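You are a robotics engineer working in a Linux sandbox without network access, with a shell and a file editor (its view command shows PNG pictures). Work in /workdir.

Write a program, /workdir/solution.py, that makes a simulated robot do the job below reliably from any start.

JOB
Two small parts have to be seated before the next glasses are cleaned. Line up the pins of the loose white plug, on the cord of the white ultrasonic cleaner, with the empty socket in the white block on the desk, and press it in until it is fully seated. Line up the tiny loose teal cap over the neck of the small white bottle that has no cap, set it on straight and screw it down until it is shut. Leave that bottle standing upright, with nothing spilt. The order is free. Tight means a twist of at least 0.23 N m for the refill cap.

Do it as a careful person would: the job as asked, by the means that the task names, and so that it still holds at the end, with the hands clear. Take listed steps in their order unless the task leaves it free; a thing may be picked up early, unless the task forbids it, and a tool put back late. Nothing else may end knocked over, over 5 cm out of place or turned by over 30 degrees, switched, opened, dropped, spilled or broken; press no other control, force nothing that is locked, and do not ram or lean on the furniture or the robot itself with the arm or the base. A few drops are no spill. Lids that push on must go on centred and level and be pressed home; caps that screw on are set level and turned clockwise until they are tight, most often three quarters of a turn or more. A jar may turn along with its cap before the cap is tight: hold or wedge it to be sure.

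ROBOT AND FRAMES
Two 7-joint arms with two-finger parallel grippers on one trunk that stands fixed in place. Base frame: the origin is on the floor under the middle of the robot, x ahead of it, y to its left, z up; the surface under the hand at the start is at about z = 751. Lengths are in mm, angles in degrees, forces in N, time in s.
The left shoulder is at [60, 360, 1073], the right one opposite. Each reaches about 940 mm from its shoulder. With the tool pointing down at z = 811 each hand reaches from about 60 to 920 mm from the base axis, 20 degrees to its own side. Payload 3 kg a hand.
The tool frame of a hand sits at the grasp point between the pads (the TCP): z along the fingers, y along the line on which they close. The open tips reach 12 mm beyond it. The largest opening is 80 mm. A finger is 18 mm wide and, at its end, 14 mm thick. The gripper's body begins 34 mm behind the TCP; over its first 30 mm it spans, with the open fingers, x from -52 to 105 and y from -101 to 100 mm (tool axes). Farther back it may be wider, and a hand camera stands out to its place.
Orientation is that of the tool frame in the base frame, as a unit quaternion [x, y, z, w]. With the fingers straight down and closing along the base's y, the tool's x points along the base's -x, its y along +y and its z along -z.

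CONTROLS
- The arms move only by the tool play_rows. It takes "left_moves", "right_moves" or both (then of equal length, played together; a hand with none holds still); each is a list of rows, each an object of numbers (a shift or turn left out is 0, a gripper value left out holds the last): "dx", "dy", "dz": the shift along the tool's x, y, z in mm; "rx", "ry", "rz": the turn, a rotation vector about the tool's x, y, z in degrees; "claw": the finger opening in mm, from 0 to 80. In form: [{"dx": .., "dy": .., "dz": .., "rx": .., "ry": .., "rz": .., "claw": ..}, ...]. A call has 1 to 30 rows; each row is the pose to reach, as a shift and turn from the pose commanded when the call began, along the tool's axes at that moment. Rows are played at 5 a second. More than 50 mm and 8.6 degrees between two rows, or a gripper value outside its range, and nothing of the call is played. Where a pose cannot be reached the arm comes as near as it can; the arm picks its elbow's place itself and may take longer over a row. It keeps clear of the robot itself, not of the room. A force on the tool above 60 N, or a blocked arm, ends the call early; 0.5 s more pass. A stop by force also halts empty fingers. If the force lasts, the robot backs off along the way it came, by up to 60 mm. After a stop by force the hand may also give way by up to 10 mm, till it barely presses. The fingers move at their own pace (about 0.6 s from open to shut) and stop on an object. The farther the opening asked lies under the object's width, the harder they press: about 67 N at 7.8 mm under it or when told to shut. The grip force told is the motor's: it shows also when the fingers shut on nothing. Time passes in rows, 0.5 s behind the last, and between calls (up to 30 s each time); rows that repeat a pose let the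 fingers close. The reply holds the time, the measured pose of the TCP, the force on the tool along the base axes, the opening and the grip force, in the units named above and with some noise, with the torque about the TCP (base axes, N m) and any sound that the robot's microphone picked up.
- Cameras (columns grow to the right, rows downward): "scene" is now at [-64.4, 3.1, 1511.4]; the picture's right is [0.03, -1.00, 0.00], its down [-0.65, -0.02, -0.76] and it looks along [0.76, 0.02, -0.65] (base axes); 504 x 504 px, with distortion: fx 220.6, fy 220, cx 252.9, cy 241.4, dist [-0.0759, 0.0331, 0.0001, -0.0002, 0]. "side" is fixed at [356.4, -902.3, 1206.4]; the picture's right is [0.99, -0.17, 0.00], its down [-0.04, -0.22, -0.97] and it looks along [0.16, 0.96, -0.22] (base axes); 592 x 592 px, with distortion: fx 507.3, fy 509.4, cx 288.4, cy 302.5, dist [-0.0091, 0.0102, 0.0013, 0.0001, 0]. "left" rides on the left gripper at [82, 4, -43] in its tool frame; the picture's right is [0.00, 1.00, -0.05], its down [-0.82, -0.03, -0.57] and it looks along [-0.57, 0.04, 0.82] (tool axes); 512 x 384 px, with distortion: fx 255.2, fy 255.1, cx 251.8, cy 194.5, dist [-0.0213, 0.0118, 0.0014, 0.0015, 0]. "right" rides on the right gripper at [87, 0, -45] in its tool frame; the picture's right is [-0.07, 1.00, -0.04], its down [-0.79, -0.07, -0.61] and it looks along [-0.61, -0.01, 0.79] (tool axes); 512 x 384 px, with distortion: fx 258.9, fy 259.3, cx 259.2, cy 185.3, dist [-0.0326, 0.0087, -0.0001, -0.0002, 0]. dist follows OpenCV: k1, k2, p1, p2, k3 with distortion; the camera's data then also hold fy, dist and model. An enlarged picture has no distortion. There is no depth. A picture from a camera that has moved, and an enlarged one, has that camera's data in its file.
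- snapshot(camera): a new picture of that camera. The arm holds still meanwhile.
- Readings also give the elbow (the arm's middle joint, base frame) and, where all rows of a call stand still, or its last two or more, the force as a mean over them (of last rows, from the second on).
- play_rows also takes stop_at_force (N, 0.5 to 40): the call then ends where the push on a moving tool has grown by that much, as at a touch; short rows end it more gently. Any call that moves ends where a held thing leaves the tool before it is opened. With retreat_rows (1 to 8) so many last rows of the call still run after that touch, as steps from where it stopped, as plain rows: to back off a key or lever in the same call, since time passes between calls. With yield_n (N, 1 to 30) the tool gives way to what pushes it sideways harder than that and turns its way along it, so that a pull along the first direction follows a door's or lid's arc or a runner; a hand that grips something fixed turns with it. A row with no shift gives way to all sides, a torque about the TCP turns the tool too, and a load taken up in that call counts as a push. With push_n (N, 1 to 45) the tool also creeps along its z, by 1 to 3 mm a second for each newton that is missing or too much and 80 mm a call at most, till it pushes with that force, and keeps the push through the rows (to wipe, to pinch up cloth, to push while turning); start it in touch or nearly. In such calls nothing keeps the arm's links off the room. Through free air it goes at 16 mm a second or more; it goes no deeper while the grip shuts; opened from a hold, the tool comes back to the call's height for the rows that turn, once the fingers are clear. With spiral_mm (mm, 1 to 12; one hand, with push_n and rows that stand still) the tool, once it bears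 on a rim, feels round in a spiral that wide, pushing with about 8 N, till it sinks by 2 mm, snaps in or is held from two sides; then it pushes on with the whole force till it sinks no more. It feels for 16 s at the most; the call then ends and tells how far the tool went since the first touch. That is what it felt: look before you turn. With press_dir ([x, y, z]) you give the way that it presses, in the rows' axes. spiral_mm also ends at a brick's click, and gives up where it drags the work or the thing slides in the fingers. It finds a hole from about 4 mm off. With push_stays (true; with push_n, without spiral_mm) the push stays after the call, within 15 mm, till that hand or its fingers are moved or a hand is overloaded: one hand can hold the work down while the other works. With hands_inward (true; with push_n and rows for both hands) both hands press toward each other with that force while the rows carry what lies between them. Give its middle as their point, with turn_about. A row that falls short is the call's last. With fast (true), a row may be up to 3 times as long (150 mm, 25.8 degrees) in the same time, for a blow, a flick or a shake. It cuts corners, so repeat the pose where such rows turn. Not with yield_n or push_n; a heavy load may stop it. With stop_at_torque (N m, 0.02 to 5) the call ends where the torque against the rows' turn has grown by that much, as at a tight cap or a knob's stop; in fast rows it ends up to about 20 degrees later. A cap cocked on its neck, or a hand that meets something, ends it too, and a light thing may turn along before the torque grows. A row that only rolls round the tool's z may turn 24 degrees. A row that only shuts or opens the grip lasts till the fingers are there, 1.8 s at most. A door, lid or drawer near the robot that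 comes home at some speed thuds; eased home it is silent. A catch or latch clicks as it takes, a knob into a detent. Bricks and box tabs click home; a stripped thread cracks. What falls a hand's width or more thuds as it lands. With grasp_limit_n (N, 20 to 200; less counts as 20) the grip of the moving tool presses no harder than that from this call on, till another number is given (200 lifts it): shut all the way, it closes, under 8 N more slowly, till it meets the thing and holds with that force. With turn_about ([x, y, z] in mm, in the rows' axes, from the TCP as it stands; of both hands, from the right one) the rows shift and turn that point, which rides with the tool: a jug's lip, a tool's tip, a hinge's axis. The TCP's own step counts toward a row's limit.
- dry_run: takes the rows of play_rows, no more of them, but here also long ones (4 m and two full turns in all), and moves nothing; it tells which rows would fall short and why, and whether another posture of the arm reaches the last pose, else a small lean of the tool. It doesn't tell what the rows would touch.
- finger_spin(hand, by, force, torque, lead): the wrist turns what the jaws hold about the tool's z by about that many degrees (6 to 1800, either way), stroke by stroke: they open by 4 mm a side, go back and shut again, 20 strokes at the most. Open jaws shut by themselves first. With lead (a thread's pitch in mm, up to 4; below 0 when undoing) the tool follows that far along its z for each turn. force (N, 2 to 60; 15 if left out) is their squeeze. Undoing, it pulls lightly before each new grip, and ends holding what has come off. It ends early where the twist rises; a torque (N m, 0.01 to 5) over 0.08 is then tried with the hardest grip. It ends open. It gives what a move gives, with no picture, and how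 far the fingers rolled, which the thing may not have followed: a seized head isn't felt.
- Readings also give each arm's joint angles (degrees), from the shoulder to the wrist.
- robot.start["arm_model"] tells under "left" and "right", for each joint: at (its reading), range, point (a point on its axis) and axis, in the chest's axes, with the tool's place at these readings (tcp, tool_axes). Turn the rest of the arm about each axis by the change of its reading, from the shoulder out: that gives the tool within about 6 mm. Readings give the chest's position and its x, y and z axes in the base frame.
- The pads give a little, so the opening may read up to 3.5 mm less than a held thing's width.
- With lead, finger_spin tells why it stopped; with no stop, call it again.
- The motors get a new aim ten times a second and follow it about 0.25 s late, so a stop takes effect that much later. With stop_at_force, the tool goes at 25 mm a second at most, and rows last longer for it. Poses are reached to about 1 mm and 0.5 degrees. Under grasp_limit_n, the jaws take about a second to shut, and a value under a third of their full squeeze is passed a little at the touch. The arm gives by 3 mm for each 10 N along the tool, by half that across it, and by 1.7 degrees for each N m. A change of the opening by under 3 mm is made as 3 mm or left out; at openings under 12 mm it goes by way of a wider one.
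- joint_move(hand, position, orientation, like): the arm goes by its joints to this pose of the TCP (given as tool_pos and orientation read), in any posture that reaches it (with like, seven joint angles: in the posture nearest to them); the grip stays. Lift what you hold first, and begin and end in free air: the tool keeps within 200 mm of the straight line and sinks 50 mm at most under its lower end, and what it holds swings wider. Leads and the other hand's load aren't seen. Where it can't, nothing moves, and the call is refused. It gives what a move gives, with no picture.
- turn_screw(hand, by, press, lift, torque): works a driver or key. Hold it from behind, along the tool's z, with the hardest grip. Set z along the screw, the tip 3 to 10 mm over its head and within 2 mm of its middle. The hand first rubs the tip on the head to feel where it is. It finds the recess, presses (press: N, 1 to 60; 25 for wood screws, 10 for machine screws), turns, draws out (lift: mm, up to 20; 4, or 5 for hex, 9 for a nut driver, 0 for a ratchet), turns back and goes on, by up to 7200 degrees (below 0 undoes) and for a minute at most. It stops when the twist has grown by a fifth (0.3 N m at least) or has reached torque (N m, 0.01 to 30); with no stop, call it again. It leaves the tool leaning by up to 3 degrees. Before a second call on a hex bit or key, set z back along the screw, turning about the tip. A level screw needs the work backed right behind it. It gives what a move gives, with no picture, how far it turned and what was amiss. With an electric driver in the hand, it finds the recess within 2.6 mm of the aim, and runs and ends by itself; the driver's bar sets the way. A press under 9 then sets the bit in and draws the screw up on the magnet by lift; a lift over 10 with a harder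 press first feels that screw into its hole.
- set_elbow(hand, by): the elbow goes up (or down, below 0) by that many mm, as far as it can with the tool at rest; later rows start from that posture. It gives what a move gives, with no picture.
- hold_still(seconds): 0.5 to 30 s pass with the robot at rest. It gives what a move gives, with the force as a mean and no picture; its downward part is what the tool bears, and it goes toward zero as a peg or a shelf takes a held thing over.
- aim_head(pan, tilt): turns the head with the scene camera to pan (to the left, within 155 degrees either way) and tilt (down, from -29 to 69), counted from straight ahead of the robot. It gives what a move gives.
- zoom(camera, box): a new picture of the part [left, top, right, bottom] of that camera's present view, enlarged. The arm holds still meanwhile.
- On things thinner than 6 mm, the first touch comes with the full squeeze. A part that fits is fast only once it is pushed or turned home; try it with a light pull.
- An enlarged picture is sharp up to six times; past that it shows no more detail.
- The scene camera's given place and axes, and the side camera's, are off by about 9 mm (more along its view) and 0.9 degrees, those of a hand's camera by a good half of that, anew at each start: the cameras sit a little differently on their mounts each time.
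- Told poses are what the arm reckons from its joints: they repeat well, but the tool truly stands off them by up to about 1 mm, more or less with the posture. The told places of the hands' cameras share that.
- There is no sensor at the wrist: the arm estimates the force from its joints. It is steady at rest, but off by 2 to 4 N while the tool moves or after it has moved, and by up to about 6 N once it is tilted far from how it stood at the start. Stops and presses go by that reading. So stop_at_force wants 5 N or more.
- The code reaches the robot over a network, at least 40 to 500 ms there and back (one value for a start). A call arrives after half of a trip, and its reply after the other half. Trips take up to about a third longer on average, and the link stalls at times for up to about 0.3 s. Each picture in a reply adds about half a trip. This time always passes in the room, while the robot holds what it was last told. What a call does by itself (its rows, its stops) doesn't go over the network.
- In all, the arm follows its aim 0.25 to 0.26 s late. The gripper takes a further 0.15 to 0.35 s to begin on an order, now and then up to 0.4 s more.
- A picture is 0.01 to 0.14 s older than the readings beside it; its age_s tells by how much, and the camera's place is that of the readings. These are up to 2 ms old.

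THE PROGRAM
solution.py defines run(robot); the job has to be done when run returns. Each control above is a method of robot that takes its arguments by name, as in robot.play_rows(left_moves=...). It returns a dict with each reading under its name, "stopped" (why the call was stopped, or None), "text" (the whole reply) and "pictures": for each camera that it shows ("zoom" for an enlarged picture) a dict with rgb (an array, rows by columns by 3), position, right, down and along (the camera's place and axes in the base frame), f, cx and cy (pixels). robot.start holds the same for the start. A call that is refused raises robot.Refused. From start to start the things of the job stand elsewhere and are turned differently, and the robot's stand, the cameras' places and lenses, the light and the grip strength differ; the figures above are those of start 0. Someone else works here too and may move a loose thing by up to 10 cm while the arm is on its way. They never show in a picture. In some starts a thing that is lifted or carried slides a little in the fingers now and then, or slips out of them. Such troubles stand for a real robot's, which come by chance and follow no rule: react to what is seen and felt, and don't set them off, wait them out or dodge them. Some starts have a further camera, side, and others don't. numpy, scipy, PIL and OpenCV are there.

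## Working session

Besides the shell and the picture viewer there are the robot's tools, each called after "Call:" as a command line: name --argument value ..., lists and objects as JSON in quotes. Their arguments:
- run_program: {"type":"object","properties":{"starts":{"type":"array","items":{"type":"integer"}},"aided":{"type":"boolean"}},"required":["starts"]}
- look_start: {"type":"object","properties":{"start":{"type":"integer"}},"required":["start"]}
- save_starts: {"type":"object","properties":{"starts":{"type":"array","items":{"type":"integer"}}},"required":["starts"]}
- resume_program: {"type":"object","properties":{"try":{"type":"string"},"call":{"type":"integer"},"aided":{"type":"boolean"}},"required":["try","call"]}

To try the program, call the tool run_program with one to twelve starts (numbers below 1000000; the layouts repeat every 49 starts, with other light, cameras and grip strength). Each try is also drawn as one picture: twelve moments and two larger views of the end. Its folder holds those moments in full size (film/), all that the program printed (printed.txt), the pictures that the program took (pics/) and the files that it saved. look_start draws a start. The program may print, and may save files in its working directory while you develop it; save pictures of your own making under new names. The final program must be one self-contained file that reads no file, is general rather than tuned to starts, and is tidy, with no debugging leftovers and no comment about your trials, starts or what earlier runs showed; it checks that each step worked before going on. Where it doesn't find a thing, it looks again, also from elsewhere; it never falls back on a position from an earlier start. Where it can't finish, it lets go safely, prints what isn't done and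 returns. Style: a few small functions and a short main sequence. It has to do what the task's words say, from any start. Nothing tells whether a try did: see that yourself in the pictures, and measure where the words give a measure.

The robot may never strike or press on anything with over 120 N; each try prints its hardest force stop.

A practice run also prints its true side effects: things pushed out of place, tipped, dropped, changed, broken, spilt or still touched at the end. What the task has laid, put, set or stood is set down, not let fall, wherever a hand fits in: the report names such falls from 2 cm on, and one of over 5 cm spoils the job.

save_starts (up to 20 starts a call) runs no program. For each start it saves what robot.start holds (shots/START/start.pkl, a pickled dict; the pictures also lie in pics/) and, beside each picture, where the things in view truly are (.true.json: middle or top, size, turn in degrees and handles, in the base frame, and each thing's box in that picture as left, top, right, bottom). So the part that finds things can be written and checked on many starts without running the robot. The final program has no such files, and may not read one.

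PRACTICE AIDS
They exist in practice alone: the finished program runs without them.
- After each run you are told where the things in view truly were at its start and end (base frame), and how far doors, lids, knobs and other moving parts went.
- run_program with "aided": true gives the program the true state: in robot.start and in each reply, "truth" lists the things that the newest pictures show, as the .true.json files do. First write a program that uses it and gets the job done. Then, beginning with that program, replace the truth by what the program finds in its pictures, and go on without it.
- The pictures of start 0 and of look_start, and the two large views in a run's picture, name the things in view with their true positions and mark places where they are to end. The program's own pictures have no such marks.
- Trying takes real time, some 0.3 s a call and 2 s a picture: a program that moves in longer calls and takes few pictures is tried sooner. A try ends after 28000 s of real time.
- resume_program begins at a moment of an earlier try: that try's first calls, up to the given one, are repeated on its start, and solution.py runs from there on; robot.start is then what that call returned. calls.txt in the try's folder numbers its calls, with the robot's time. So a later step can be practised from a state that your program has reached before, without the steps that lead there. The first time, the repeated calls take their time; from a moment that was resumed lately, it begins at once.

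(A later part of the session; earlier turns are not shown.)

```bash
cd /workdir && cat src/d_view.py src/e_fit.py
```

```text
# ---------------------------------------------------------------- pictures

class View:
    """A picture with its camera."""

    def __init__(self, picture, correction=np.eye(4)):
        self.rgb = cv2.GaussianBlur(np.asarray(picture["rgb"], np.float32), (0, 0), 1)
        axes = np.array([picture[name] for name in ("right", "down", "along")]).T
        self.pose = pose(picture["position"], turn_of(axes)) @ correction
        self.focal, self.middle = picture["f"], np.array([picture["cx"], picture["cy"]])
        self.size = np.array(self.rgb.shape[1::-1])
        self.tones = 3 * self.rgb - 2 * self.rgb.mean(2, keepdims=True)

    def project(self, points):
        local = apply(inverse(self.pose), points)
        return self.middle + self.scale(points)[..., None] * local[..., :2]

    def rays(self, pixels):
        return unit(np.insert(pixels - self.middle, 2, self.focal, -1)) @ self.pose[:3, :3].T

    def on_level(self, pixels, height):
        eye, rays = self.pose[:3, 3], self.rays(pixels)
        return eye + rays * (height - eye[2]) / rays[..., 2:]

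    def scale(self, point):
        """Pixels to the mm at that point."""
        return self.focal / np.maximum(apply(inverse(self.pose), point)[..., 2], 20)

    def disc(self, height, width):
        """A filter kernel of that width in mm, for things at that height in the middle of the picture."""
        size = int(width * self.scale(self.on_level(self.size / 2, height))) | 1
        return cv2.getStructuringElement(cv2.MORPH_ELLIPSE, (size, size))


def circle(radius, height=0.0):
    angles = np.linspace(0, 2 * np.pi, 48, endpoint=False)
    return np.c_[radius * np.cos(angles), radius * np.sin(angles), np.full(48, height)]


def sample(image, pixels):
    return cv2.remap(image, pixels.astype(np.float32), None, cv2.INTER_LINEAR, borderMode=cv2.BORDER_REPLICATE)


def find_holes(view, height):
    """Pixels of the socket's left and right hole: a pair of black dots on a wide, light ground."""
    grey = view.rgb.mean(2)
    ground = cv2.morphologyEx(grey, cv2.MORPH_CLOSE, view.disc(height, 10))
    dark = 0.65 - grey / (ground + 1)
    labels, count = ndimage.label(dark > 0)
    dots = np.reshape(ndimage.center_of_mass(dark, labels, range(1, count + 1)), (-1, 2))[:, ::-1]
    places = view.on_level(dots, height)
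    best, found = 0.45, None
    for pair in np.argwhere(length(places[:, None] - places - (0, 19, 0)) < 6):
        around = places[pair].mean(0) + np.r_[circle(3), circle(19)][:, ::-1]
        light = sample(grey, view.project(around[None]))
        contrast = (light.min() - sample(grey, dots[None, pair]).max()) / (light.max() + 10)
        if contrast > best:
            best, found = contrast, dots[pair]
    return found


def calibrate(sights, desk):
    """From sights of the holes (camera, view, pixels): the desk frame and how each camera really sits."""
    spreads = {"scene": [5, 5, 11, 0.6, 0.6, 0.6], "left": [3, 3, 7, 0.3, 0.3, 0.3], "right": [3, 3, 7, 0.3, 0.3, 0.3]}

    def unpack(x):
        errors = x[4:].reshape(3, 6) * list(spreads.values())
        return desk @ pose(x[:3], x[3] * UP), dict(zip(spreads, pose(errors[:, :3], errors[:, 3:])))

    def misses(x):
        frame, corrections = unpack(x)
        holes, found = apply(frame, [(0, 9.5, 80), (0, -9.5, 80)]), [x[4:]]
        for camera, view, pixels in sights:
            local = apply(inverse(view.pose @ corrections[camera]), holes)
            a, b = (pixels - view.middle) * local[:, 2:] / view.focal - local[:, :2]
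            found += [(a + b) / 0.8, (a - b) * view.scale(holes[0]) / 0.15]
        return np.concatenate(found)

    calibrate.n = len(sights)  # DEBUG
    return unpack(least_squares(misses, np.zeros(22), loss="soft_l1", f_scale=2).x)


# ---------------------------------------------------------------- shapes and their outlines

def turned(*profile):
    """Points of a body of revolution, from pairs of radius and height."""
    return np.concatenate([circle(*ring) for ring in profile])


def rounded_box(size, radius):
    ball = unit(np.array(list(itertools.product((-1, -0.4, -0.01, 0.01, 0.4, 1), repeat=3))))
    return np.sign(ball) * (np.array(size) / 2 - radius) + radius * ball


# A shape is a list of convex parts. The origin is under the cap and the bottle, and in the plug's middle.
CAP = [turned((12.2, 0), (12.2, 14), (11.4, 15.2))]
BOTTLE = [turned((19.5, 0), (22.1, 2.6), (22.1, 75.5), (19, 84.3), (9.7, 91)), turned((9.7, 90), (9.7, 104))]
PLUG = [rounded_box((35, 39, 23), 4), apply(pose(2 * UP, (90, 0, 0)), turned((5.2, 18.5), (5.2, 34))),
        *(turned((2.3, -11), (2.3, -29), (1.1, -31)) + (x, 0, 0) for x in (-9.5, 9.5))]


def outline(shape, place, view):
    """Points on the shape's silhouette, their pixels, and the outward directions there in the picture."""
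    points, normals, hulls = [], [], []
    for part in shape:
        part = apply(place, part)
        ring = cv2.convexHull(view.project(part).astype(np.float32), returnPoints=False)[:, 0]
        corners = part[np.r_[ring, ring[0]]]
        pixels = view.project(corners)
        sides = np.diff(pixels, axis=0)
        outward = unit(sides[:, ::-1] * (1, -1))
        run = np.r_[0, length(sides).cumsum()]
        stops = np.arange(0, run[-1], view.scale(place[:3, 3]))
        points.append(np.array([np.interp(stops, run, values) for values in corners.T]).T)
        normals.append(outward[np.searchsorted(run, stops, "right") - 1])
        hulls.append((outward, (outward * pixels[1:]).sum(1)))
    points, normals = np.concatenate(points), np.concatenate(normals)
    pixels = view.project(points)
    shown = ((pixels > 5) & (pixels < view.size - 5)).all(1)
    for outward, levels in hulls:
        shown &= (pixels @ outward.T - levels).max(1) > -0.1
    return points[shown], pixels[shown], normals[shown]


def edges(shape, place, view, reach):
    """For each outline point: how a change of pose moves it, the way to the nearby edge, its blur and its strength."""
    points, pixels, normals = outline(shape, place, view)
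    if not len(points):
        return np.zeros((0, 9))
    ways, scale = np.linspace(-reach, reach, 31), view.scale(points)[:, None]
    line = pixels[:, None] + (ways * scale)[..., None] * normals[:, None]
    ahead, behind = (sample(view.tones, line + side * normals[:, None]) for side in (1.5, -1.5))
    change = length(ahead - behind) / (length(ahead + behind).mean(1, keepdims=True) + 100)
    odds = (change * np.exp(-(ways / reach) ** 2) + 1e-4) ** 4
    odds /= odds.sum(1, keepdims=True)
    way = odds @ ways
    rays = view.rays(pixels) @ view.pose[:3, :3]
    across = np.c_[normals, -(normals * rays[:, :2]).sum(1) / rays[:, 2]] @ view.pose[:3, :3].T @ place[:3, :3]
    swing = np.radians(np.cross(apply(inverse(place), points), across))
    return np.c_[across, swing, way, odds @ ways ** 2 - way ** 2, np.tanh(change.max(1) / 0.04) ** 2]


def fit(shape, place, views, freedom, reaches=(8, 6, 4, 3, 2, 1.5, 1, 1, 0.7)):
    """Move the shape till its outline lies on edges. Gives the share of it that does, and the pose.

    freedom tells how far it may shift along and turn about each of its axes in one round.
    """
    for reach in reaches:
        found = np.concatenate([edges(shape, place, view, reach) for view in views])
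        J, (way, blur, strength) = found[:, :6] * freedom, found[:, 6:].T
        weighted = J.T * strength / (blur + way ** 2 + (reach / 3) ** 2) / 5
        step = np.linalg.solve(weighted @ J + np.eye(6), weighted @ way) * freedom
        place = place @ pose(step[:3], step[3:])
    return Fit((strength * (abs(way) < reach / 2)).sum() / (len(way) + 1), place)


def best_fit(fits):
    return max(fits, key=lambda found: found.share)


def standouts(view, feet, colour, radius, height):
    """The three of these feet on which a cylinder of that size best stands out by its colour."""
    signal = np.log(view.rgb + 25) @ np.float32(colour)
    away = unit((feet - view.pose[:3, 3]) * (1, 1, 0))[:, None]
    axis, across = feet[:, None] + np.outer(np.linspace(0, height, 8), UP), np.cross(away, UP)

    def contrast(points, outward):
        inside, outside = (sample(signal, view.project(points + r * outward)) for r in (radius - 5, radius + 5))
        return np.tanh((inside - outside) / 0.15)

    sides = np.minimum(contrast(axis, across), contrast(axis, -across))
    votes = np.c_[sides, contrast(axis[:, :1], -away), contrast(axis[:, -1:], away)].sum(1)
    for _ in range(3):
        best = feet[votes.argmax()]
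        votes[length(feet - best) < 50] = -np.inf
        yield best
```

```bash
cd /workdir && cat src/f_find.py src/g_cap.py
```

```text
# ---------------------------------------------------------------- finding things

def survey(cell):
    """Find the socket, and with it the desk frame and the true seats of the cameras."""
    for arm in cell.arms:
        arm.move(arm.rest)
    height = 751 + 80
    for pan, y in ((0, -170), (-20, -400), (10, 100)):
        cell.turn_head(pan, 45)
        view = cell.view((870, y, height), 260)
        holes = find_holes(view, height)
        if holes is not None:
            break
    else:
        raise Failed("the socket was not found")
    sights = [("scene", view, holes)]
    cell.room.desk = pose(view.on_level(holes, height).mean(0) - 80 * UP)
    cell.room.boxes["unknown"] = [(-620, -80, 0), (-220, 600, 110)]
    for arm in (cell.right, cell.left):
        for side, slope, distance, roll in ((180, 35, 400, 180), (180, 22, 250, 180), (205, 35, 260, 260),
                                            (155, 35, 260, 100), (180, 45, 230, 20)):
            target = cell.room.at(0, 0, 80)
            if arm.aim(target, side, slope, distance, (roll, roll - 30, roll + 30)):
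                view = arm.view(target, 70)
                holes = find_holes(view, target[2])
                if holes is not None:
                    sights.append((arm.side, view, holes))
                    cell.room.desk, corrections = calibrate(sights, cell.room.desk)
        arm.park()
        if sum(sight[0] == arm.side for sight in sights) < 2:
            raise Failed("the socket could not be seen from near by")
    cell.corrections = corrections
    cell.turn_head(0, 45)


def spots(cell, low, high, *looks):
    """Where a thing may stand in a part of the desk, with the camera that shows it: the head's, then a hand's."""
    feet = apply(cell.room.desk, np.mgrid[low[0]:high[0]:4, low[1]:high[1]:4, :1].reshape(3, -1).T)
    cell.park()
    for camera, side in ((cell, None), (cell.right, 250), (cell.right, 130)):
        if side is None or camera.aim(feet.mean(0), side, 60, 480):
            for foot in standouts(camera.view(feet.mean(0), (high[1] - low[1]) / 2), feet, *looks):
                yield camera, foot


def measure(camera, shape, foot, rise=4):
    """The fit of an upright thing that stands near that point; rise is how far its height may be off."""
    height = shape[-1][:, 2].max()
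    view = camera.view(foot + height / 2 * UP, 35 + height / 2.5)
    place = fit(shape, pose(foot), [view], (8, 8, 0, 0, 0, 0), (18, 14, 10, 7, 5)).place
    return fit(shape, place, [view], (4, 4, rise, 0, 0, 0), (4, 3, 2, 1.5, 1.5, 1.2, 1.2, 1.2))


def find_bottle(cell):
    """The foot of the bottle that stands in front of the cleaner, and whether the cap is on it."""
    for name in ("unknown", "bottle"):
        cell.room.boxes.pop(name, None)
    for camera, foot in spots(cell, (-630, -100), (-210, 610), WHITE, 22, 76):
        share, place = measure(camera, BOTTLE, foot, rise=0)
        if share > 0.65:
            foot = place[:3, 3]
            cell.room.note_bottle(foot)
            view = camera.view(foot + 90 * UP, 60)
            top, body = np.log(sample(view.rgb, view.project(foot + np.outer((104, 50), UP))[None])[0] + 25) @ TEAL
            return foot, top - body > 0.15
    raise Failed("no standing bottle was found")


def fit_cap(views, middle):
    """The pose of the loose cap, whichever way up it lies. Its open end shows a rim around a hollow."""
    guesses = [pose(middle, spin * UP) @ pose(turn=(tip, 0, 0)) for spin, tip in ((0, 0), (0, 90), (60, 90), (120, 90))]
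    share, cap = best_fit(fit(CAP, guess @ pose(-7.6 * UP), views, (5, 5, 5, 10, 10, 0), (14, 10, 7, 5, 4, 3, 2, 1.5, 1.5, 1.5))
                          for guess in guesses)
    ends = (cap, cap @ pose(15.2 * UP, (180, 0, 0)))
    view, k = min(itertools.product(views, (0, 1)), key=lambda pair: unit(pair[0].pose[:3, 3] - middle) @ ends[pair[1]][:3, 2])
    rings = sample(view.rgb[..., 1], view.project(apply(ends[k], [circle(radius) for radius in (7, 9.5, 10.5, 11.5)])))
    fit_cap.hollow = np.median(rings[0] / rings.max(0))  # DEBUG
    return Fit(share, ends[k] if np.median(rings[0] / rings.max(0)) < 0.87 else ends[1 - k])


def find_cap(cell):
    arm = cell.right
    for _, foot in spots(cell, (-630, -200), (-100, 610), TEAL, 12, 15):
        place = foot + 9 * UP
        views = [arm.view(place, 40) for side in (235, 180, 125) if arm.aim(place, side, 45, 260)]
        if len(views) > 1:
            share, cap = fit_cap(views, place)
            if share > 0.7:
                return cap
    raise Failed("the cap was not found")


def confirm(arm, shape, foot, slack):
    """The exact foot of a thing, by a look from the hand just before it is touched."""
    share, place = measure(arm, shape, foot)
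    if share < 0.6 or length(place[:3, 3] - foot) > slack:
        raise Failed("a thing is no longer where it was seen")
    return place[:3, 3]


def whiteness(view):
    """A picture in which the plug and its cord stand out from the mat, its print and the desk."""
    return np.log(view.rgb + 0.4 * view.rgb.mean()) @ np.float32((0.55, 1, -0.55))


def cord_votes(view, height, hidden):
    """For each pixel, from -1 to 1, how much it looks like a part of the cord or may hide one."""
    vote = np.tanh(cv2.morphologyEx(whiteness(view), cv2.MORPH_TOPHAT, view.disc(height, 16)) / 0.12 - 0.8)
    for part in hidden:
        cv2.fillConvexPoly(vote, cv2.convexHull(np.int32(view.project(part))), 0.5)
    vote[[0, -1]] = vote[:, [0, -1]] = 0
    return vote


def trace_cord(room, views, plug=None):
    """The cord's course from the plug, or else from the cleaner, by a beam search in steps of 10 mm."""
    outlet = room.at(*CORD_OUTLET)
    if plug is None:
        cords, hidden = RNG.normal(outlet, (10, 10, 2), (800, 1, 3)) + [(-3, 9, 0), (0, 0, 0)], []
    else:
        cords, hidden = apply(plug, [[(0, -24, 2), (0, -34, 2)]]), [apply(plug, PLUG[0] * 1.1)]
    votes, scores = [cord_votes(view, room.desk[2, 3] + 50, hidden) for view in views], np.zeros(len(cords))
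    for rest in range(CORD_LENGTH, 0, -10):
        parents = RNG.integers(len(cords), size=30000)
        last = unit(cords[parents, -1] - cords[parents, -2])
        ahead = unit(RNG.normal(last, 0.35))
        points = cords[parents, -1:] + ahead[:, None] * [[3.3], [6.7], [10]]
        tips, height = points[:, -1], points[:, -1, 2] - room.desk[2, 3]
        scores = scores[parents] - 3 * length(ahead - last) ** 2 - np.maximum(-height, height / 300)
        scores -= 4 * room.at_block(tips)
        if hidden:
            scores -= np.maximum(0, length(tips - outlet) - rest - 50) + np.maximum(0, 19 - length(tips - plug[:3, 3]))
        for vote, view in zip(votes, views):
            pixels = view.project(cords)
            fresh = (length(pixels[:, :-3] - pixels[:, -1:]) > 7 * view.scale(cords[:, -1:])).all(1)
            scores += np.minimum(sample(vote, view.project(points)).min(1), fresh[parents]) * 4 / len(views)
        order = np.argsort(-scores)
        keep = order[np.sort(np.unique(tips[order] // 4 @ (1, 1e3, 1e6), return_index=True)[1])[:800]]
        cords, scores = np.concatenate([cords[parents[keep]], tips[keep, None]], 1), scores[keep]
    trace_cord.score = scores[0]  # DEBUG
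    return ndimage.gaussian_filter1d(ndimage.zoom(cords[0], (3, 1), order=1), 2, axis=0, mode="nearest")


def spot_plug(room, views):
    """About where the plug is: the white lump to which the cord leads from the cleaner."""
    end = trace_cord(room, views)[-4]
    places = RNG.normal((*end[:2], room.desk[2, 3] + 25), (40, 40, 5), (9000, 3))
    votes = -(length(places - end) / 130) ** 2 - room.at_block(places)
    for view in views:
        rings = (view.project(places[:, None] + circle(radius) @ view.pose[:3, :3].T) for radius in (9, 36))
        inside, around = (np.sort(sample(whiteness(view), ring)) for ring in rings)
        votes += np.tanh((inside[:, 16] - around[:, 32]) / 0.2) / len(views)
    return places[votes.argmax()]


def fit_plug(room, views, middle):
    """The pose of the plug that lies near that point, whichever way round."""
    def rated(guess):
        share, place = fit(PLUG, guess, views, (5, 5, 5, 10, 10, 10), (6, 5, 4, 3, 2, 1.5, 1.2))
        lowest = apply(place, np.concatenate(PLUG))[:, 2].min() - room.desk[2, 3] - 1
        return Fit(share + place[2, 2] / 50 - max(0, abs(lowest) - 4) / 60, place)

    if len(views) < 2:
        raise Failed("the plug could not be seen from two sides")
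    guesses = pose(RNG.normal(middle, 4, (50, 3)), RNG.normal(0, 90, (50, 3)))
    best = best_fit(fit(PLUG[:1], guess, views, (5, 5, 5, 12, 12, 12), (16, 12, 10, 8, 6, 5, 4, 3, 3)) for guess in guesses)
    flips = pose(turn=Rotation.create_group("O").as_rotvec(degrees=True))
    for changes in (flips, pose(RNG.normal(0, 2, (16, 3)), RNG.normal(0, 12, (16, 3))), flips):
        best = best_fit(rated(guess) for guess in (best.place, *best.place @ changes))
    fit_plug.last = best  # DEBUG
    if best.share < 0.7:
        raise Failed("the plug was not found")
    return best.place


def find_plug(cell):
    """The pose of the loose plug, and the course of its cord from there."""
    arm, room = cell.right, cell.room
    cell.park()
    middle, swing = room.at(-130, 150, 40), RNG.normal(0, 30 * cell.variety)
    near, wide = [], [cell.view(middle, 240)]
    wide += [arm.view(middle, 220) for side in (135, 240) if arm.aim(middle, side + swing, 40, 430)]
    place = spot_plug(room, wide)
    for side, slope in ((250, 45), (190, 75), (185, 40), (125, 50)):
        if arm.aim(place, side + swing, slope, 300):
            near.append(arm.view(place, 70))
            wide.append(arm.view((2 * place + room.at(*CORD_OUTLET)) / 3, 200))
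    closer = spot_plug(room, wide)
    plug = fit_plug(room, near, closer if length(closer - place) < 70 else place)
    return plug, trace_cord(room, wide, plug)


# ---------------------------------------------------------------- the cap

def hook(arm, held, mouth, heading, turn):
    """Catch the neck with one side of the cap's rim, level the cap and lower it; tells whether it sank on."""
    def at(out, depth, tilt):
        rim = pose(mouth, heading * UP) @ pose((10.3 + out, 0, -depth), (0, tilt, 0))
        return rim @ pose((-10.3, 0, 0), (turn - heading) * UP) @ inverse(held)

    def sunk():
        return mouth[2] - (arm.tool @ held)[2, 3]

    arm.settle(at(2.8, -6, 18))
    path = ((2.8, -2, 18), (2.8, 2, 18), (2.8, 2, 18), (0, 2, 18), (-1.5, 2, 18), (-2.2, 2.3, 12), (-2.8, 2.6, 6),
            (-3.3, 3, 0), (-3.3, 3, 0))
    before = arm.read("wrist_force")[2]
    arm.play([inverse(arm.tool) @ at(*step) for step in path])
    if arm.read("wrist_force")[2] - before < 6:
        arm.move(at(-2, 13, 0), 2, stop_at_force=7)
    if 1.3 < sunk() < 6:
        arm.move(at(-2, 13, 0), 2, stop_at_force=10)
    return sunk() > 4


def seat_cap(arm, held, bottle, heading):
    """Set the held cap on the neck, each new try at a slightly different turn. A bottle that comes up with it is capped."""
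    home = bottle
    arm.carry([tool_pose(bottle + 150 * UP, heading)])
    for turn in (0, 10, -10, 5, -5, 15, 2, 12, -8, 7, -3, -13):
        bottle = confirm(arm, BOTTLE, bottle, 25)
        cap = arm.tool @ held
        cap = fit(CAP, cap, [arm.view(cap[:3, 3], 30)], (0.1, 0.3, 3, 0, 0.5, 0), (6, 4, 3, 2, 1.5, 1)).place
        held = inverse(arm.tool) @ cap
        towards_home = heading if (bottle - home) @ arm.tool[:3, 0] > -6 else heading + 180
        if hook(arm, held, bottle + 104 * UP, towards_home, turn):
            return
        arm.carry([tool_pose(bottle + 150 * UP, heading)])
        if measure(arm, BOTTLE, bottle + 34 * UP, rise=0.3).share > 0.7:
            return arm.put_down([tool_pose(bottle + 105 * UP, heading)])
    raise Failed("the cap did not go on the neck")


def set_cap(plan, cap, bottle):
    """Pick the upright cap up and set it on the bottle."""
    _, arm, route, _ = begin([plan])
    heading = heading_of(route[0])
    arm.grip(50)
    arm.approach(tool_pose(confirm(arm, CAP, cap, 25) + 60 * UP, heading))
    grasp = tool_pose(confirm(arm, CAP, cap, 25) + 16 * UP, heading)
    arm.approach(grasp)
    try:
        arm.take(24.4)
        arm.carry([shifted(grasp, 125 * UP)])
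        seat_cap(arm, inverse(tool_pose(16 * UP, heading)), bottle, heading)
    except Failed:
        if arm.holds():
            arm.put_down([shifted(arm.tool, 25 * UP), shifted(grasp, 125 * UP), grasp])
        raise
    finally:
        arm.withdraw(50, 110)


def rearrange_cap(cell, cap, bottle):
    """Move the cap to an open spot and, unless it is upright, tip it about a quarter turn towards that."""
    middle, axis = apply(cap, 7.6 * UP), cap[:3, 2]
    middle[2] = max(apply(cap, CAP[0])[:, 2].min(), cell.room.desk[2, 3]) + 17.5
    headings = range(0, 360, 20) if abs(axis[2]) > 0.7 else [bearing(axis)]
    moves = [(h + a, lean, lean) for h in headings for a in (0, 180) for lean in (0, 30, 45)]
    if axis[2] < 0.7:
        moves += [move for h in headings for low in (-28, -23, -18) for move in ((h, low, 48), (h + 180, 48, low))]
    places = [cell.room.at(-400, y, 17.5) for y in range(-80, 300, 40)]
    place = min((p for p in places if length(p - bottle) > 190), key=lambda p: length(p - middle))
    routes, merits = [], []
    for (heading, first, last), swing in itertools.product(moves, (0, 70, -70, 140, -140)):
        pick, put = tool_pose(middle, heading, first), tool_pose(place, heading + swing, last)
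        routes.append([shifted(T, z * UP) for T, z in ((pick, 110), (pick, 0), (pick, 20), (put, 20), (put, 0))])
        merits.append(abs(last - first) / 10 - abs(swing) / 200)
    _, arm, route, _ = begin([arm.choose(routes, 50, merits, margin=12) for arm in cell.arms])
    arm.grip(50)
    try:
        arm.approach(route[1])
        arm.take(24.4)
        arm.put_down(route[2:])
    finally:
        arm.grip(50)
        arm.move(shifted(arm.tool, 110 * UP), 20)


def put_cap_on(cell, bottle):
    """Bring the cap to where it can be taken from above, if need be, and set it on the bottle."""
    for _ in range(6):
        cap = find_cap(cell)
        cell.park()
        foot = cap[:3, 3]
        stops = ((foot, 130, 0), (foot, 16, 0), (foot, 130, 0), (bottle, 150, 0), (bottle, 122, 18), (bottle, 122, -18))
        routes = [[tool_pose(p + z * UP, heading, lean) for p, z, lean in stops] for heading in range(0, 360, 20)]
        plan = cap[2, 2] > 0.9 and best_plan(arm.choose(routes, 50, margin=20, least=6) for arm in cell.arms)
        if plan:
            return set_cap(plan, foot, bottle)
        rearrange_cap(cell, cap, bottle)
    raise Failed("the cap could not be turned upright")


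def plan_screwing(cell, bottle):
    """Plans for one hand to hold the bottle from the side and the other to turn the cap from across it."""
    holds = []
    for arm, heading in itertools.product(cell.arms, range(0, 360, 15)):
        grips = [tool_pose(bottle + z * UP, heading, lean) @ pose((0, 0, -3)) for lean, z in ((84, 62), (78, 57), (70, 50))]
        plan = arm.choose([[g @ pose((50, 0, -80)), g @ pose((10, 0, -55)), g] for g in grips], 70, margin=15, skip=["bottle"])
        holds += [plan] if plan else []
    options = list(itertools.product((50, 62), (245, 225, 205, 185, 165), (60, 30)))
    pairs = []
    for hold in sorted(holds, key=lambda plan: -plan.worth):
        routes = []
        for lean, across, stroke in options:
            turn = [tool_pose(bottle + 108 * UP, heading_of(hold.route[0]) + across - a, lean) for a in (0, stroke)]
            routes.append([turn[0] @ pose((0, 0, -60)), *turn])
        beside = hold.postures[-1]
        turn = hold.arm.other.choose(routes, 40, [o[2] / 50 for o in options], 20, skip=["bottle"], beside=beside)
        pairs += [(hold, turn)] if turn else []
        if len(pairs) == 8:
            break
    if not pairs:
        raise Failed("there is no room for both hands at the bottle")
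    return max(pairs, key=lambda pair: pair[0].worth + pair[1].worth)


def stroke(arm, turns, squeeze, enough):
    """Turn the cap by each of the turns till the twist is enough, and let go. Gives the twist that it bore."""
    def twist():
        return -arm.other.read("ft_torque")[2]

    arm.grip(0, squeeze)
    down, start = -arm.tool[2, :3], twist()
    for turn in turns:
        steps = [pose(turn=down * a) for a in np.linspace(0, turn, int(turn / 7) + 2)[1:]]
        arm.play(steps, **(dict(push_n=6, press_dir=down.tolist()) if turn > 5 else {}))
        if twist() - start > enough:
            break
    loaded = twist()
    arm.grip(40)
    return min(loaded - start, loaded - twist())


def screw_cap(cell, seen):
    """Hold the bottle and turn the cap down till it has borne the twist twice."""
    hold, turn = plan_screwing(cell, seen)
    holder, arm = hold.arm, turn.arm
    sweep = length(turn_of(inverse(turn.route[1]) @ turn.route[2]))
    with contextlib.ExitStack() as afterwards:
        holder.grip(70)
        holder.travel(hold.postures[0])
        holder.move(shifted(hold.route[1], confirm(holder, BOTTLE, seen, 25) - seen), 15)
        afterwards.callback(holder.move, hold.route[0], 15)
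        bottle = confirm(holder, BOTTLE, seen, 25)
        holder.approach(shifted(hold.route[2], bottle - seen))
        afterwards.callback(holder.withdraw, 70, 50)
        holder.take(43, 45)
        arm.grip(40)
        arm.travel(turn.postures[0])
        afterwards.callback(arm.park)
        grasp = shifted(turn.route[1], confirm(arm, CAP, bottle + 96 * UP, 9) - seen - 95 * UP)
        arm.approach(grasp)
        afterwards.callback(arm.withdraw, 40, 60)
        for _ in range(int(900 / sweep)):
            if stroke(arm, [sweep], 22, 1) > 0.1:
                arm.settle(grasp)
                if all(stroke(arm, [1] * 10, 45, 0.4) > 0.3 for _ in range(2)):
                    return
            grasp = shifted(grasp, -sweep / 180 * UP)
            arm.settle(grasp)
    raise Failed("the cap did not become tight")


def shut_bottle(cell):
    bottle, capped = find_bottle(cell)
    if not capped:
        put_cap_on(cell, bottle)
        bottle, capped = find_bottle(cell)
    if not capped:
        raise Failed("the cap is not on the bottle")
    screw_cap(cell, bottle)
    if not find_bottle(cell)[1]:
        raise Failed("the cap came off again")
```

```bash
cd /workdir && cat src/h_plug.py
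```

```text
# ---------------------------------------------------------------- the plug

def seat_of(room, spin):
    """The plug's pose in the socket: cord down with a spin of 0, cord up with 180."""
    return room.desk @ pose((-11.5, 0, 80), (0, 0, -90)) @ pose(turn=(90, 0, 0)) @ pose(turn=spin * UP)


def about(point, turn):
    """The motion that turns things about a point, by a rotation vector."""
    return pose(point, turn) @ pose(-point)


def coil(hand, cord):
    """The turn of an upright hand at that place that would take the coils out of the cord: its writhe, undone."""
    far = np.outer(np.geomspace(3, 3000, 150), UP)
    line = np.r_[hand + far[::-1], np.linspace(hand, cord[0] + 10 * UP, 10)[:-1],
                 cord + np.linspace(10 * UP, 0, len(cord)), cord[-1] - far]
    steps, apart = np.gradient(line, axis=0), line[:, None] - line
    return -np.degrees(((np.cross(steps[:, None], steps) * apart).sum(2) / (length(apart) ** 3 + 1)).sum() / 2)


def unwinding(room, plug, cord, beside):
    """The turn about the vertical that undoes the cord's coils and points it at the robot.

    beside tells where the hand comes down, as the cord may arch right over the plug.
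    """
    turns = np.arange(-720, 721, 360) - bearing(plug[:3, 1] @ room.desk[:3, :3])
    return turns[abs(turns - coil(apply(plug, (beside, 0, 0)), cord)).argmin()]


def way_in(grasp, aside=0):
    """Poses that bring the hand down beside a grasp and then over to it, so that a finger pushes the cord away."""
    return [grasp @ pose((0, aside, -100)), grasp @ pose((0, aside, -32)), grasp]


def hindrance(arm, grasp, cord, claw):
    """How badly the hand gets into the cord, or its fingertips into other things, on the way to a grasp."""
    gap, height = arm.cell.room.clearance(apply(grasp, [[(0, side * (claw / 2 + 7), 2) for side in (1, -1)]]), 11, ())
    swept = np.concatenate([apply(inverse(grasp), cord) + back * UP for back in range(0, 100, 6)])
    centres, radii = arm.kin.hand_spheres(claw)
    depths = (radii + 5 - cdist(swept, centres)).reshape(17, -1).max(1)
    return depths.clip(0).sum() / (claw - 12) + max(0, 4 - gap[0], 6 - height[0])


def sidesteps(grasp, cord):
    """How far to either side of a grasp the hand has to come down, for the cord never to get between its fingers."""
    x, y, z = apply(inverse(grasp), cord[12:]).T
    passing, reach = (abs(x) < 11) & (z < 12), PLUG_CLAW / 2 + 14
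    if (abs(y[passing & (z > -26)]) < reach - 3).any():
        return set()
    free = [aside for aside in range(-24, 25, 4) if (abs(y[passing & (z <= -26)] - aside) > reach + 3).all()]
    return {min(side, key=abs) for side in ([a for a in free if a <= 0], [a for a in free if a >= 0]) if side}


def side_grasps(plug, slants):
    """Ways to take the plug by its sides: tool pose, the plug's pose in the hand, and merit.

    The closing fingers swivel the plug square to them, but they do not roll it.
    """
    level = np.clip(np.degrees(np.arctan(plug[2, 0] / plug[2, 2])), -22, 22)
    for swivel, roll in itertools.product((0, 12, -12, 22, -22), {0, level * (abs(level) > 10)}):
        for slant, way_round in itertools.product(slants, (1, -1)):
            grip = pose(turn=(0, roll, 0)) @ tool_pose((0, 0, 0), 90 * way_round, -slant * way_round) @ pose(-7 * UP)
            yield about(plug[:3, 3], swivel * UP) @ plug @ grip, inverse(grip), -(abs(swivel) / 25 + abs(roll) / 16) ** 2


def end_grasps(plug):
    """The same for taking it by its ends, with a finger's tip or edge next to the cord."""
    face = np.mgrid[-13:14, :1, -7:8].reshape(3, -1).T
    for slant, way_round, back in itertools.product(range(0, 360, 12), (0, 180), ((0, 0, -19.5), (16, 0, -10), (-16, 0, -10))):
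        grip = tool_pose(2 * UP, way_round, slant) @ pose(back)
        covered = (abs(apply(inverse(grip), face)[:, ::2] - (0, 3)) < 9).all(1).sum()
        if covered > 25:
            yield plug @ grip, inverse(grip), covered / 40 - 3.5


def reaches(cell, grasps, plug, cord):
    """For those of the grasps that keep clear of the cord: the way in, the plug's pose in the hand, merit and unwinding."""
    turns = {side: unwinding(cell.room, plug, cord, 20 * side) for side in (-1, 0, 1)}
    for grasp, held, merit in grasps:
        if grasp[2, 2] < 0 and cell.right.hand_gaps([[grasp]], PLUG_CLAW)[0] > 3:
            for aside in sidesteps(grasp, cord):
                way = way_in(grasp, aside)
                yield (way, held, merit - hindrance(cell.right, grasp, cord, PLUG_CLAW) - (aside / 14) ** 2,
                       turns[np.sign(round(apply(inverse(plug) @ way[1], -20 * UP)[0] / 24))])


def shows_pins(arm, held):
    """Whether the hand's camera sees the pins of a plug held like that."""
    return unit(apply(inverse(held), arm.mount[:3, 3]))[2] < 0.5


def elbow_room(room, spot):
    """The merit of a spot in the desk frame, by its distance from the bottle."""
    return min(0, length(np.subtract(spot, room.boxes["bottle"][0])) - 170) / 30


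def twirl(room, grasp, places, turn):
    """Poses of the upright hand at these places of the desk frame, turning evenly on the way."""
    headings = heading_of(grasp) + np.linspace(0, turn, len(places))
    return pose(apply(room.desk, places), np.outer(headings, UP)) * (1, -1, -1, 1)


def swings(room, grasp, turn):
    """Ways, with their merits, to turn the hand over the open desk. A cord still coiled bears no pull.

    A wide turn to the right can also be spared, by drawing the coil up and out into a twist.
    """
    here = (inverse(room.desk) @ grasp)[:3, 3] * (1, 1, 0)
    for spot, early, short in itertools.product(SWING_SPOTS, (0, 0.5, 1), (0, 40, 80)):
        places = np.linspace(here + early * (spot - here), spot, 4)
        pull = max(0, length(places[0] - CORD_OUTLET) - length(here - CORD_OUTLET))
        yield (twirl(room, grasp, places + 85 * UP, turn - np.clip(turn, -short, short)),
               elbow_room(room, spot) - pull / 30 - short / 200 - abs(turn) / 400)
    if turn < -120:
        places = (-220, 150, 100), (-225, 165, 300), (-215, 75, 245), (-170, 10, 170)
        yield twirl(room, grasp, places, turn + 360), elbow_room(room, (-220, 150, 0)) - 2


def plan_plugging(cell, plug, cord):
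    """A plan that takes the plug, swings it round over the open desk and brings it to the socket, or None."""
    room, routes, merits = cell.room, [], []
    ways_round = {0: side_grasps(plug, range(10, 70, 8)), 180: side_grasps(plug, range(-48, 9, 8))}
    for spin, grasps in ways_round.items():
        for way, held, merit, turn in reaches(cell, grasps, plug, cord):
            lift, ends = shifted(way[2], 20 * UP), [seat_of(room, spin) @ pose(out * UP) @ inverse(held) for out in (50, 11)]
            merit += shows_pins(cell.right, held) / 3 - 2 * (ends[0][2, 2] + 0.6) ** 2 - spin / 180 * max(1, turn / 70)
            for swing, ease in swings(room, way[2], turn - spin):
                routes.append([*way, lift, *swing, *ends])
                merits.append(merit + ease)
    return cell.right.choose(routes, 44, merits, margin=20, least=3)


def standing(plug):
    """The plug's pose when it stands on its pins and its cord, at the same place."""
    return pose(plug[:3, 3], (bearing(plug[:3, 1]) - 90) * UP) @ pose(turn=(22, 0, 0))


def way_down(room, rest, held):
    """Poses that set the held plug on the desk, turned like rest and under it, and take the hand away."""
    put = shifted(rest, (room.desk[2, 3] + 1 - apply(rest, np.concatenate(PLUG))[:, 2].min()) * UP) @ inverse(held)
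    put[2, 3] = max(put[2, 3], room.desk[2, 3] + 15)
    return [shifted(put, 15 * UP), put, put @ pose(-75 * UP)]


def resting_places(room, plug, cord):
    """Poses on the open desk that the springy cord will put up with, and their merits.

    They lie on an arc round the cleaner, with the plug turned a little out of its coil and its pins down.
    """
    turn, moved = min(unwinding(room, plug, cord, beside) for beside in (-15, 15)), []
    for arc in range(-70, 50, 12):
        ease = np.clip(turn - arc + 200, -40, 0)
        place = about(cord[-1], arc * UP) @ about(cord[5], ease * UP) @ plug
        spot = (inverse(room.desk) @ place)[:3, 3]
        moved.append((place, elbow_room(room, spot) - (length(spot - (-190, 100, 25)) / 80) ** 2))
    for place, merit in sorted(moved, key=lambda pair: -pair[1])[:3]:
        upright = standing(place)
        for rest in (*between(place, upright, (0, 0.3, 0.6, 1)), *upright @ pose(turn=np.outer((-40, -20, 20), (1, 0, 0)))):
            yield rest, merit - length(turn_of(inverse(upright) @ rest)) / 20


def plan_shifting(cell, plug, cord):
    """A plan that lays the plug where it is easier to take, or None."""
    places, routes, merits = list(resting_places(cell.room, plug, cord)), [], []
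    for way, held, merit, _ in reaches(cell, (*side_grasps(plug, range(0, 360, 10)), *end_grasps(plug)), plug, cord):
        for rest, room_there in places:
            routes.append([*way, shifted(way[2], 15 * UP), *way_down(cell.room, rest, held)])
            merits.append(merit + room_there)
    return best_plan(arm.choose(routes, PLUG_CLAW, merits, margin=20, least=3) for arm in cell.arms)


def is_curled(room, plug, cord):
    """Whether the cord curls round the plug or doubles back right over it."""
    x, y, z = apply(inverse(plug), cord[:70]).T
    return unwinding(room, plug, cord, 0) > 240 or ((abs(x) < 20) & (y > -10) & (z > 10)).any()


def plan_stretching(cell, plug, cord):
    """A plan that turns the plug out of its cord's curl, stretches that till it gives, and lays it back; or None."""
    room, routes, merits = cell.room, [], []
    grasps = reaches(cell, (*side_grasps(plug, range(-40, 70, 10)), *end_grasps(plug)), plug, cord)
    for way, held, merit, turn in sorted(grasps, key=lambda grasp: -grasp[2])[:25]:
        turn, here = np.fmod(turn - 110, 360), (inverse(room.desk) @ way[2])[:3, 3] * (1, 1, 0)
        for spot, early, x in itertools.product(SWING_SPOTS, (0, 0.7), (-160, -190)):
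            swing = twirl(room, way[2], [*np.linspace(here + early * (spot - here), spot, 3) + 85 * UP, (x, -35, 70)], turn)
            ease = elbow_room(room, spot) + elbow_room(room, (x, 0, 0)) - early / 2
            for back, erect in itertools.product((70, 50, 90), (1, 0.6, 0.2)):
                turned = pose(room.at(x, 30, 0), (turn - np.sign(turn) * back) * UP) @ pose(turn=turn_of(plug))
                rest, = between(turned, standing(turned), [erect])
                routes.append([*way, shifted(way[2], 15 * UP), *swing, *way_down(room, rest, held)])
                merits.append(merit + ease + erect - abs(back - 70) / 40)
    return best_plan(arm.choose(routes, PLUG_CLAW, merits, margin=20, least=3) for arm in cell.arms)


def plan_dragging(cell, cord):
    """A plan that draws the plug by its cord, in an arc round the cleaner, out to the open desk, or None."""
    outlet, routes, merits = cell.room.at(*CORD_OUTLET), [], []
    arc = bearing(cell.room.at(-195, 100, 0) - outlet) - bearing(cord[0] - outlet)
    for k, skew, way_round, lean in itertools.product(range(12, 70, 6), (0, 20, -20), (0, 180), range(-50, 51, 10)):
        grasp = tool_pose(cord[k], bearing(cord[k + 3] - cord[k - 3]) + skew + way_round, lean)
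        rise = max(0, cell.room.desk[2, 3] + 4.5 - apply(grasp, [(9, 0, 12), (-9, 0, 12)])[:, 2].min())
        drawn = [about(outlet, arc * share * UP) @ shifted(grasp, rise * UP) for share in (0, 1 / 3, 2 / 3, 1)]
        routes.append([drawn[0] @ pose(-75 * UP), *drawn, drawn[-1] @ pose(-75 * UP)])
        merits.append(-hindrance(cell.right, drawn[0], cord, CORD_CLAW) - k / 50 - abs(skew) / 40 - rise / 4)
    return best_plan(arm.choose(routes, CORD_CLAW, merits, margin=20, least=3) for arm in cell.arms)
```

```bash
cd /workdir && cat src/i_plugging.py src/j_main.py
```

```text
def reach_for_plug(plan, plug):
    """Follow the plan as far as its grasp, looking at the plug twice on the way in case it has moved."""
    _, arm, route, _ = begin([plan])
    arm.grip(PLUG_CLAW)
    seen = plug
    for stops in ([route[1], route[2] @ pose(-32 * UP)], [route[2]]):
        share, seen = fit(PLUG, seen, [arm.view(seen[:3, 3], 55)], (3, 3, 1, 4, 4, 4), (10, 7, 5, 4, 3, 2, 1.5, 1.5))
        moved = (seen @ inverse(plug) @ route[2] - route[2])[:3, 3] * (1, 1, 0)
        log('  confirm plug', round(share,2), (seen - plug)[:3, 3], turn_of(inverse(plug) @ seen))  # DEBUG
        if share < 0.55 or length(moved) > 15:
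            arm.move(route[0], 15)
            raise Failed("the plug is no longer where it was seen")
        for stop in stops:
            arm.approach(shifted(stop, moved))


def shift_plug(plan, plug):
    """Lay the plug elsewhere, and let it go little by little so that its cord does not fling it."""
    _, arm, route, _ = plan
    reach_for_plug(plan, plug)
    try:
        arm.take(PLUG_WIDTH)
        arm.put_down(route[3:-1])
        for claw in np.arange(arm.read("finger_gap"), PLUG_CLAW, 3.5)[1:]:
            arm.grip(claw)
    finally:
        arm.withdraw(PLUG_CLAW + 6, 75)


def drag_plug(plan):
    _, arm, route, _ = begin([plan])
    arm.grip(CORD_CLAW)
    arm.approach(route[1])
    try:
        arm.take(CORD_WIDTH, 30)
        arm.carry(route[2:-1])
    finally:
        arm.withdraw(CORD_CLAW, 75)


def plug_in_hand(arm, held):
    """The plug's pose in the hand, by a look whether it has tipped or slid. A roll shows only by the pins."""
    view, pins = arm.view((arm.tool @ held)[:3, 3], 42), shows_pins(arm, held)
    guesses = [shifted(arm.tool, -slide * UP) @ pose(turn=(0, tip, 0)) @ held @ pose(turn=(0, roll, 0))
               for slide, tip, roll in itertools.product((0, 10, 20), (0, 15, -15), {0, 14 * pins, -14 * pins})]
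    share, seen = best_fit(fit(PLUG, guess, [view], (0.5, 3, 3, 5, 4 * pins, 1), (6, 5, 4, 3, 2, 1.5, 1.2, 1))
                           for guess in guesses)
    plug = arm.tool @ held; d = inverse(plug) @ seen; log('  in hand', round(share,2), d[:3, 3], turn_of(d)); store('hand', view=pack(view), plug=plug, seen=seen, truth=tr().get(PN[0]), gap=arm.read('finger_gap'), tool=arm.tool)  # DEBUG
    if share < 0.62:
        raise Failed("the plug has slid in the fingers")
    return inverse(arm.tool) @ seen if share > 0.78 else held


def enter_socket(arm, held, seat):
    """Bring the pins of the held plug into the holes, far enough for it to stay there."""
    inward, outs = -seat[:3, 2], np.array([4, 8, 11, 14])

    def gap():
        return (inverse(seat) @ arm.tool @ held)[2, 3]

    for _ in range(3):
        held = plug_in_hand(arm, held)
        plan = arm.choose([[seat @ pose(k * UP) @ inverse(held) for k in (50, 27, out)] for out in outs], 44, -outs / 2, seeds=())
        if not plan:
            raise Failed("the plug has turned in the fingers")
        ready, near, home = plan.route
        arm.settle(near)
        show(arm, '  near', PN + ['socket'])  # DEBUG
        arm.move(home, 2, stop_at_force=8)
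        show(arm, '  touch %.1f' % gap(), PN)  # DEBUG
        if gap() > 15.5:
            arm.press(inward, 15, spiral_mm=5)
            show(arm, '  spiral %.1f' % gap(), PN)  # DEBUG
        if gap() < 15.5 and arm.holds():
            arm.move(shifted(arm.tool, (home - arm.tool)[:3, 3] @ inward * inward), 2, stop_at_force=15)
            show(arm, '  in %.1f' % gap(), PN)  # DEBUG
            return
        arm.carry([ready])
    raise Failed("the pins did not find the holes")


def insert_plug(plan, plug):
    """Carry the plug to the socket and leave it sticking there; failing that, lay it back."""
    _, arm, route, _ = plan
    seat = seat_of(arm.cell.room, 0 if (route[-1] @ inverse(route[2]) @ plug)[2, 1] > 0 else 180)
    reach_for_plug(plan, plug)
    try:
        arm.take(PLUG_WIDTH)
        arm.carry(route[3:-1])
        try:
            enter_socket(arm, inverse(route[-2]) @ seat @ pose(50 * UP), seat)
        except Failed:
            arm.put_down(route[-2:1:-1])
            raise
    finally:
        arm.withdraw(PLUG_CLAW, 70)


def bring_plug(cell):
    """Lay the plug where it can be taken to the socket, if need be, and stick it in. Each round settles for less."""
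    for bar in (-1.5, -3, -4.5, -6):
        plug, cord = find_plug(cell)
        cell.right.park()
        direct = plan_plugging(cell, plug, cord)
        if direct and direct.worth > bar:
            return insert_plug(direct, plug)
        shift = is_curled(cell.room, plug, cord) and plan_stretching(cell, plug, cord) or plan_shifting(cell, plug, cord)
        if shift and shift.worth > 3 * bar:
            shift_plug(shift, plug)
        elif drag := plan_dragging(cell, cord):
            drag_plug(drag)
    raise Failed("the plug could not be laid within reach")


def press_plug(cell):
    """Press the plug home with the tips of the shut fingers, in small steps till it has snapped in."""
    room, routes, merits = cell.room, [], []
    inward = room.desk[:3, 0]
    for lean, heading, way_round in itertools.product((85, 75, 65), (0, 15, -15, 30), (1, -1)):
        tip = room.desk @ tool_pose((-23, 0, 80), heading + 90 - 90 * way_round, lean * way_round) @ pose(-12 * UP)
        routes.append([shifted(tip, ahead * inward) for ahead in (-60, 1)])
        merits.append(-((90 - lean) / 20) ** 2 - (heading / 20) ** 2 + way_round / 4)
    _, arm, route, _ = begin([arm.choose(routes, 0, merits, margin=20, least=3) for arm in cell.arms])
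    log('  press with', arm.side, brief(route[0])); gap = lambda: (route[1] - arm.tool)[:3, 3] @ inward - 3  # DEBUG
    arm.grip(0, 20)
    try:
        arm.move(shifted(route[1], -16 * inward), 3, stop_at_force=6)
        show(arm, '  touch %.1f' % gap(), PN)  # DEBUG
        for _ in range(50):
            stopped = arm.play([pose(1.3 * inward @ arm.tool[:3, :3])])
            show(arm, '  press %.1f' % gap(), PN)  # DEBUG
            if stopped or -arm.read("wrist_force") @ inward > (30 if "snap" in cell.sounds else 50):
                return
            if (arm.tool - route[1])[:3, 3] @ inward > 4:
                raise Failed("the plug is not in the socket")
    finally:
        arm.move(route[0], 10)
        show(arm, '  after', PN + ['socket'])  # DEBUG
        arm.grip(80)


def socket_is_empty(cell):
    cell.park()
    holes = cell.room.at(0, 0, 80)
    return find_holes(cell.view(holes, 70), holes[2]) is not None


def plug_in(cell):
    find_bottle(cell)
    if socket_is_empty(cell):
        cell.sounds = ""
        cell.room.boxes.pop("cord", None)
        bring_plug(cell)
    press_plug(cell)
    cell.room.boxes["cord"] = [(-165, 110, 0), (-60, 290, 90)]
    if "snap" not in cell.sounds or socket_is_empty(cell):
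        raise Failed("the plug did not go home")


# ---------------------------------------------------------------- the job

def persist(step, cell, tries):
    """Try the step till it works; tells whether it did."""
    for count in range(tries):
        cell.variety = min(0.15 * count, 0.6)
        try:
            step(cell)
            return True
        except Failed as trouble:
            print(f"{step.__name__}, try {count + 1}: {trouble}")
            log('TROUBLE', step.__name__, trouble); dump()  # DEBUG
    return False


def run(robot):
    cell = Cell(robot)
    ready = persist(survey, cell, 3)
    if not (ready and persist(plug_in, cell, 12)):
        print("Not done: the plug is not seated in the socket.")
    if not (ready and persist(shut_bottle, cell, 10)):
        print("Not done: the cap is not screwed tight on the bottle.")
    persist(Cell.park, cell, 3)
```

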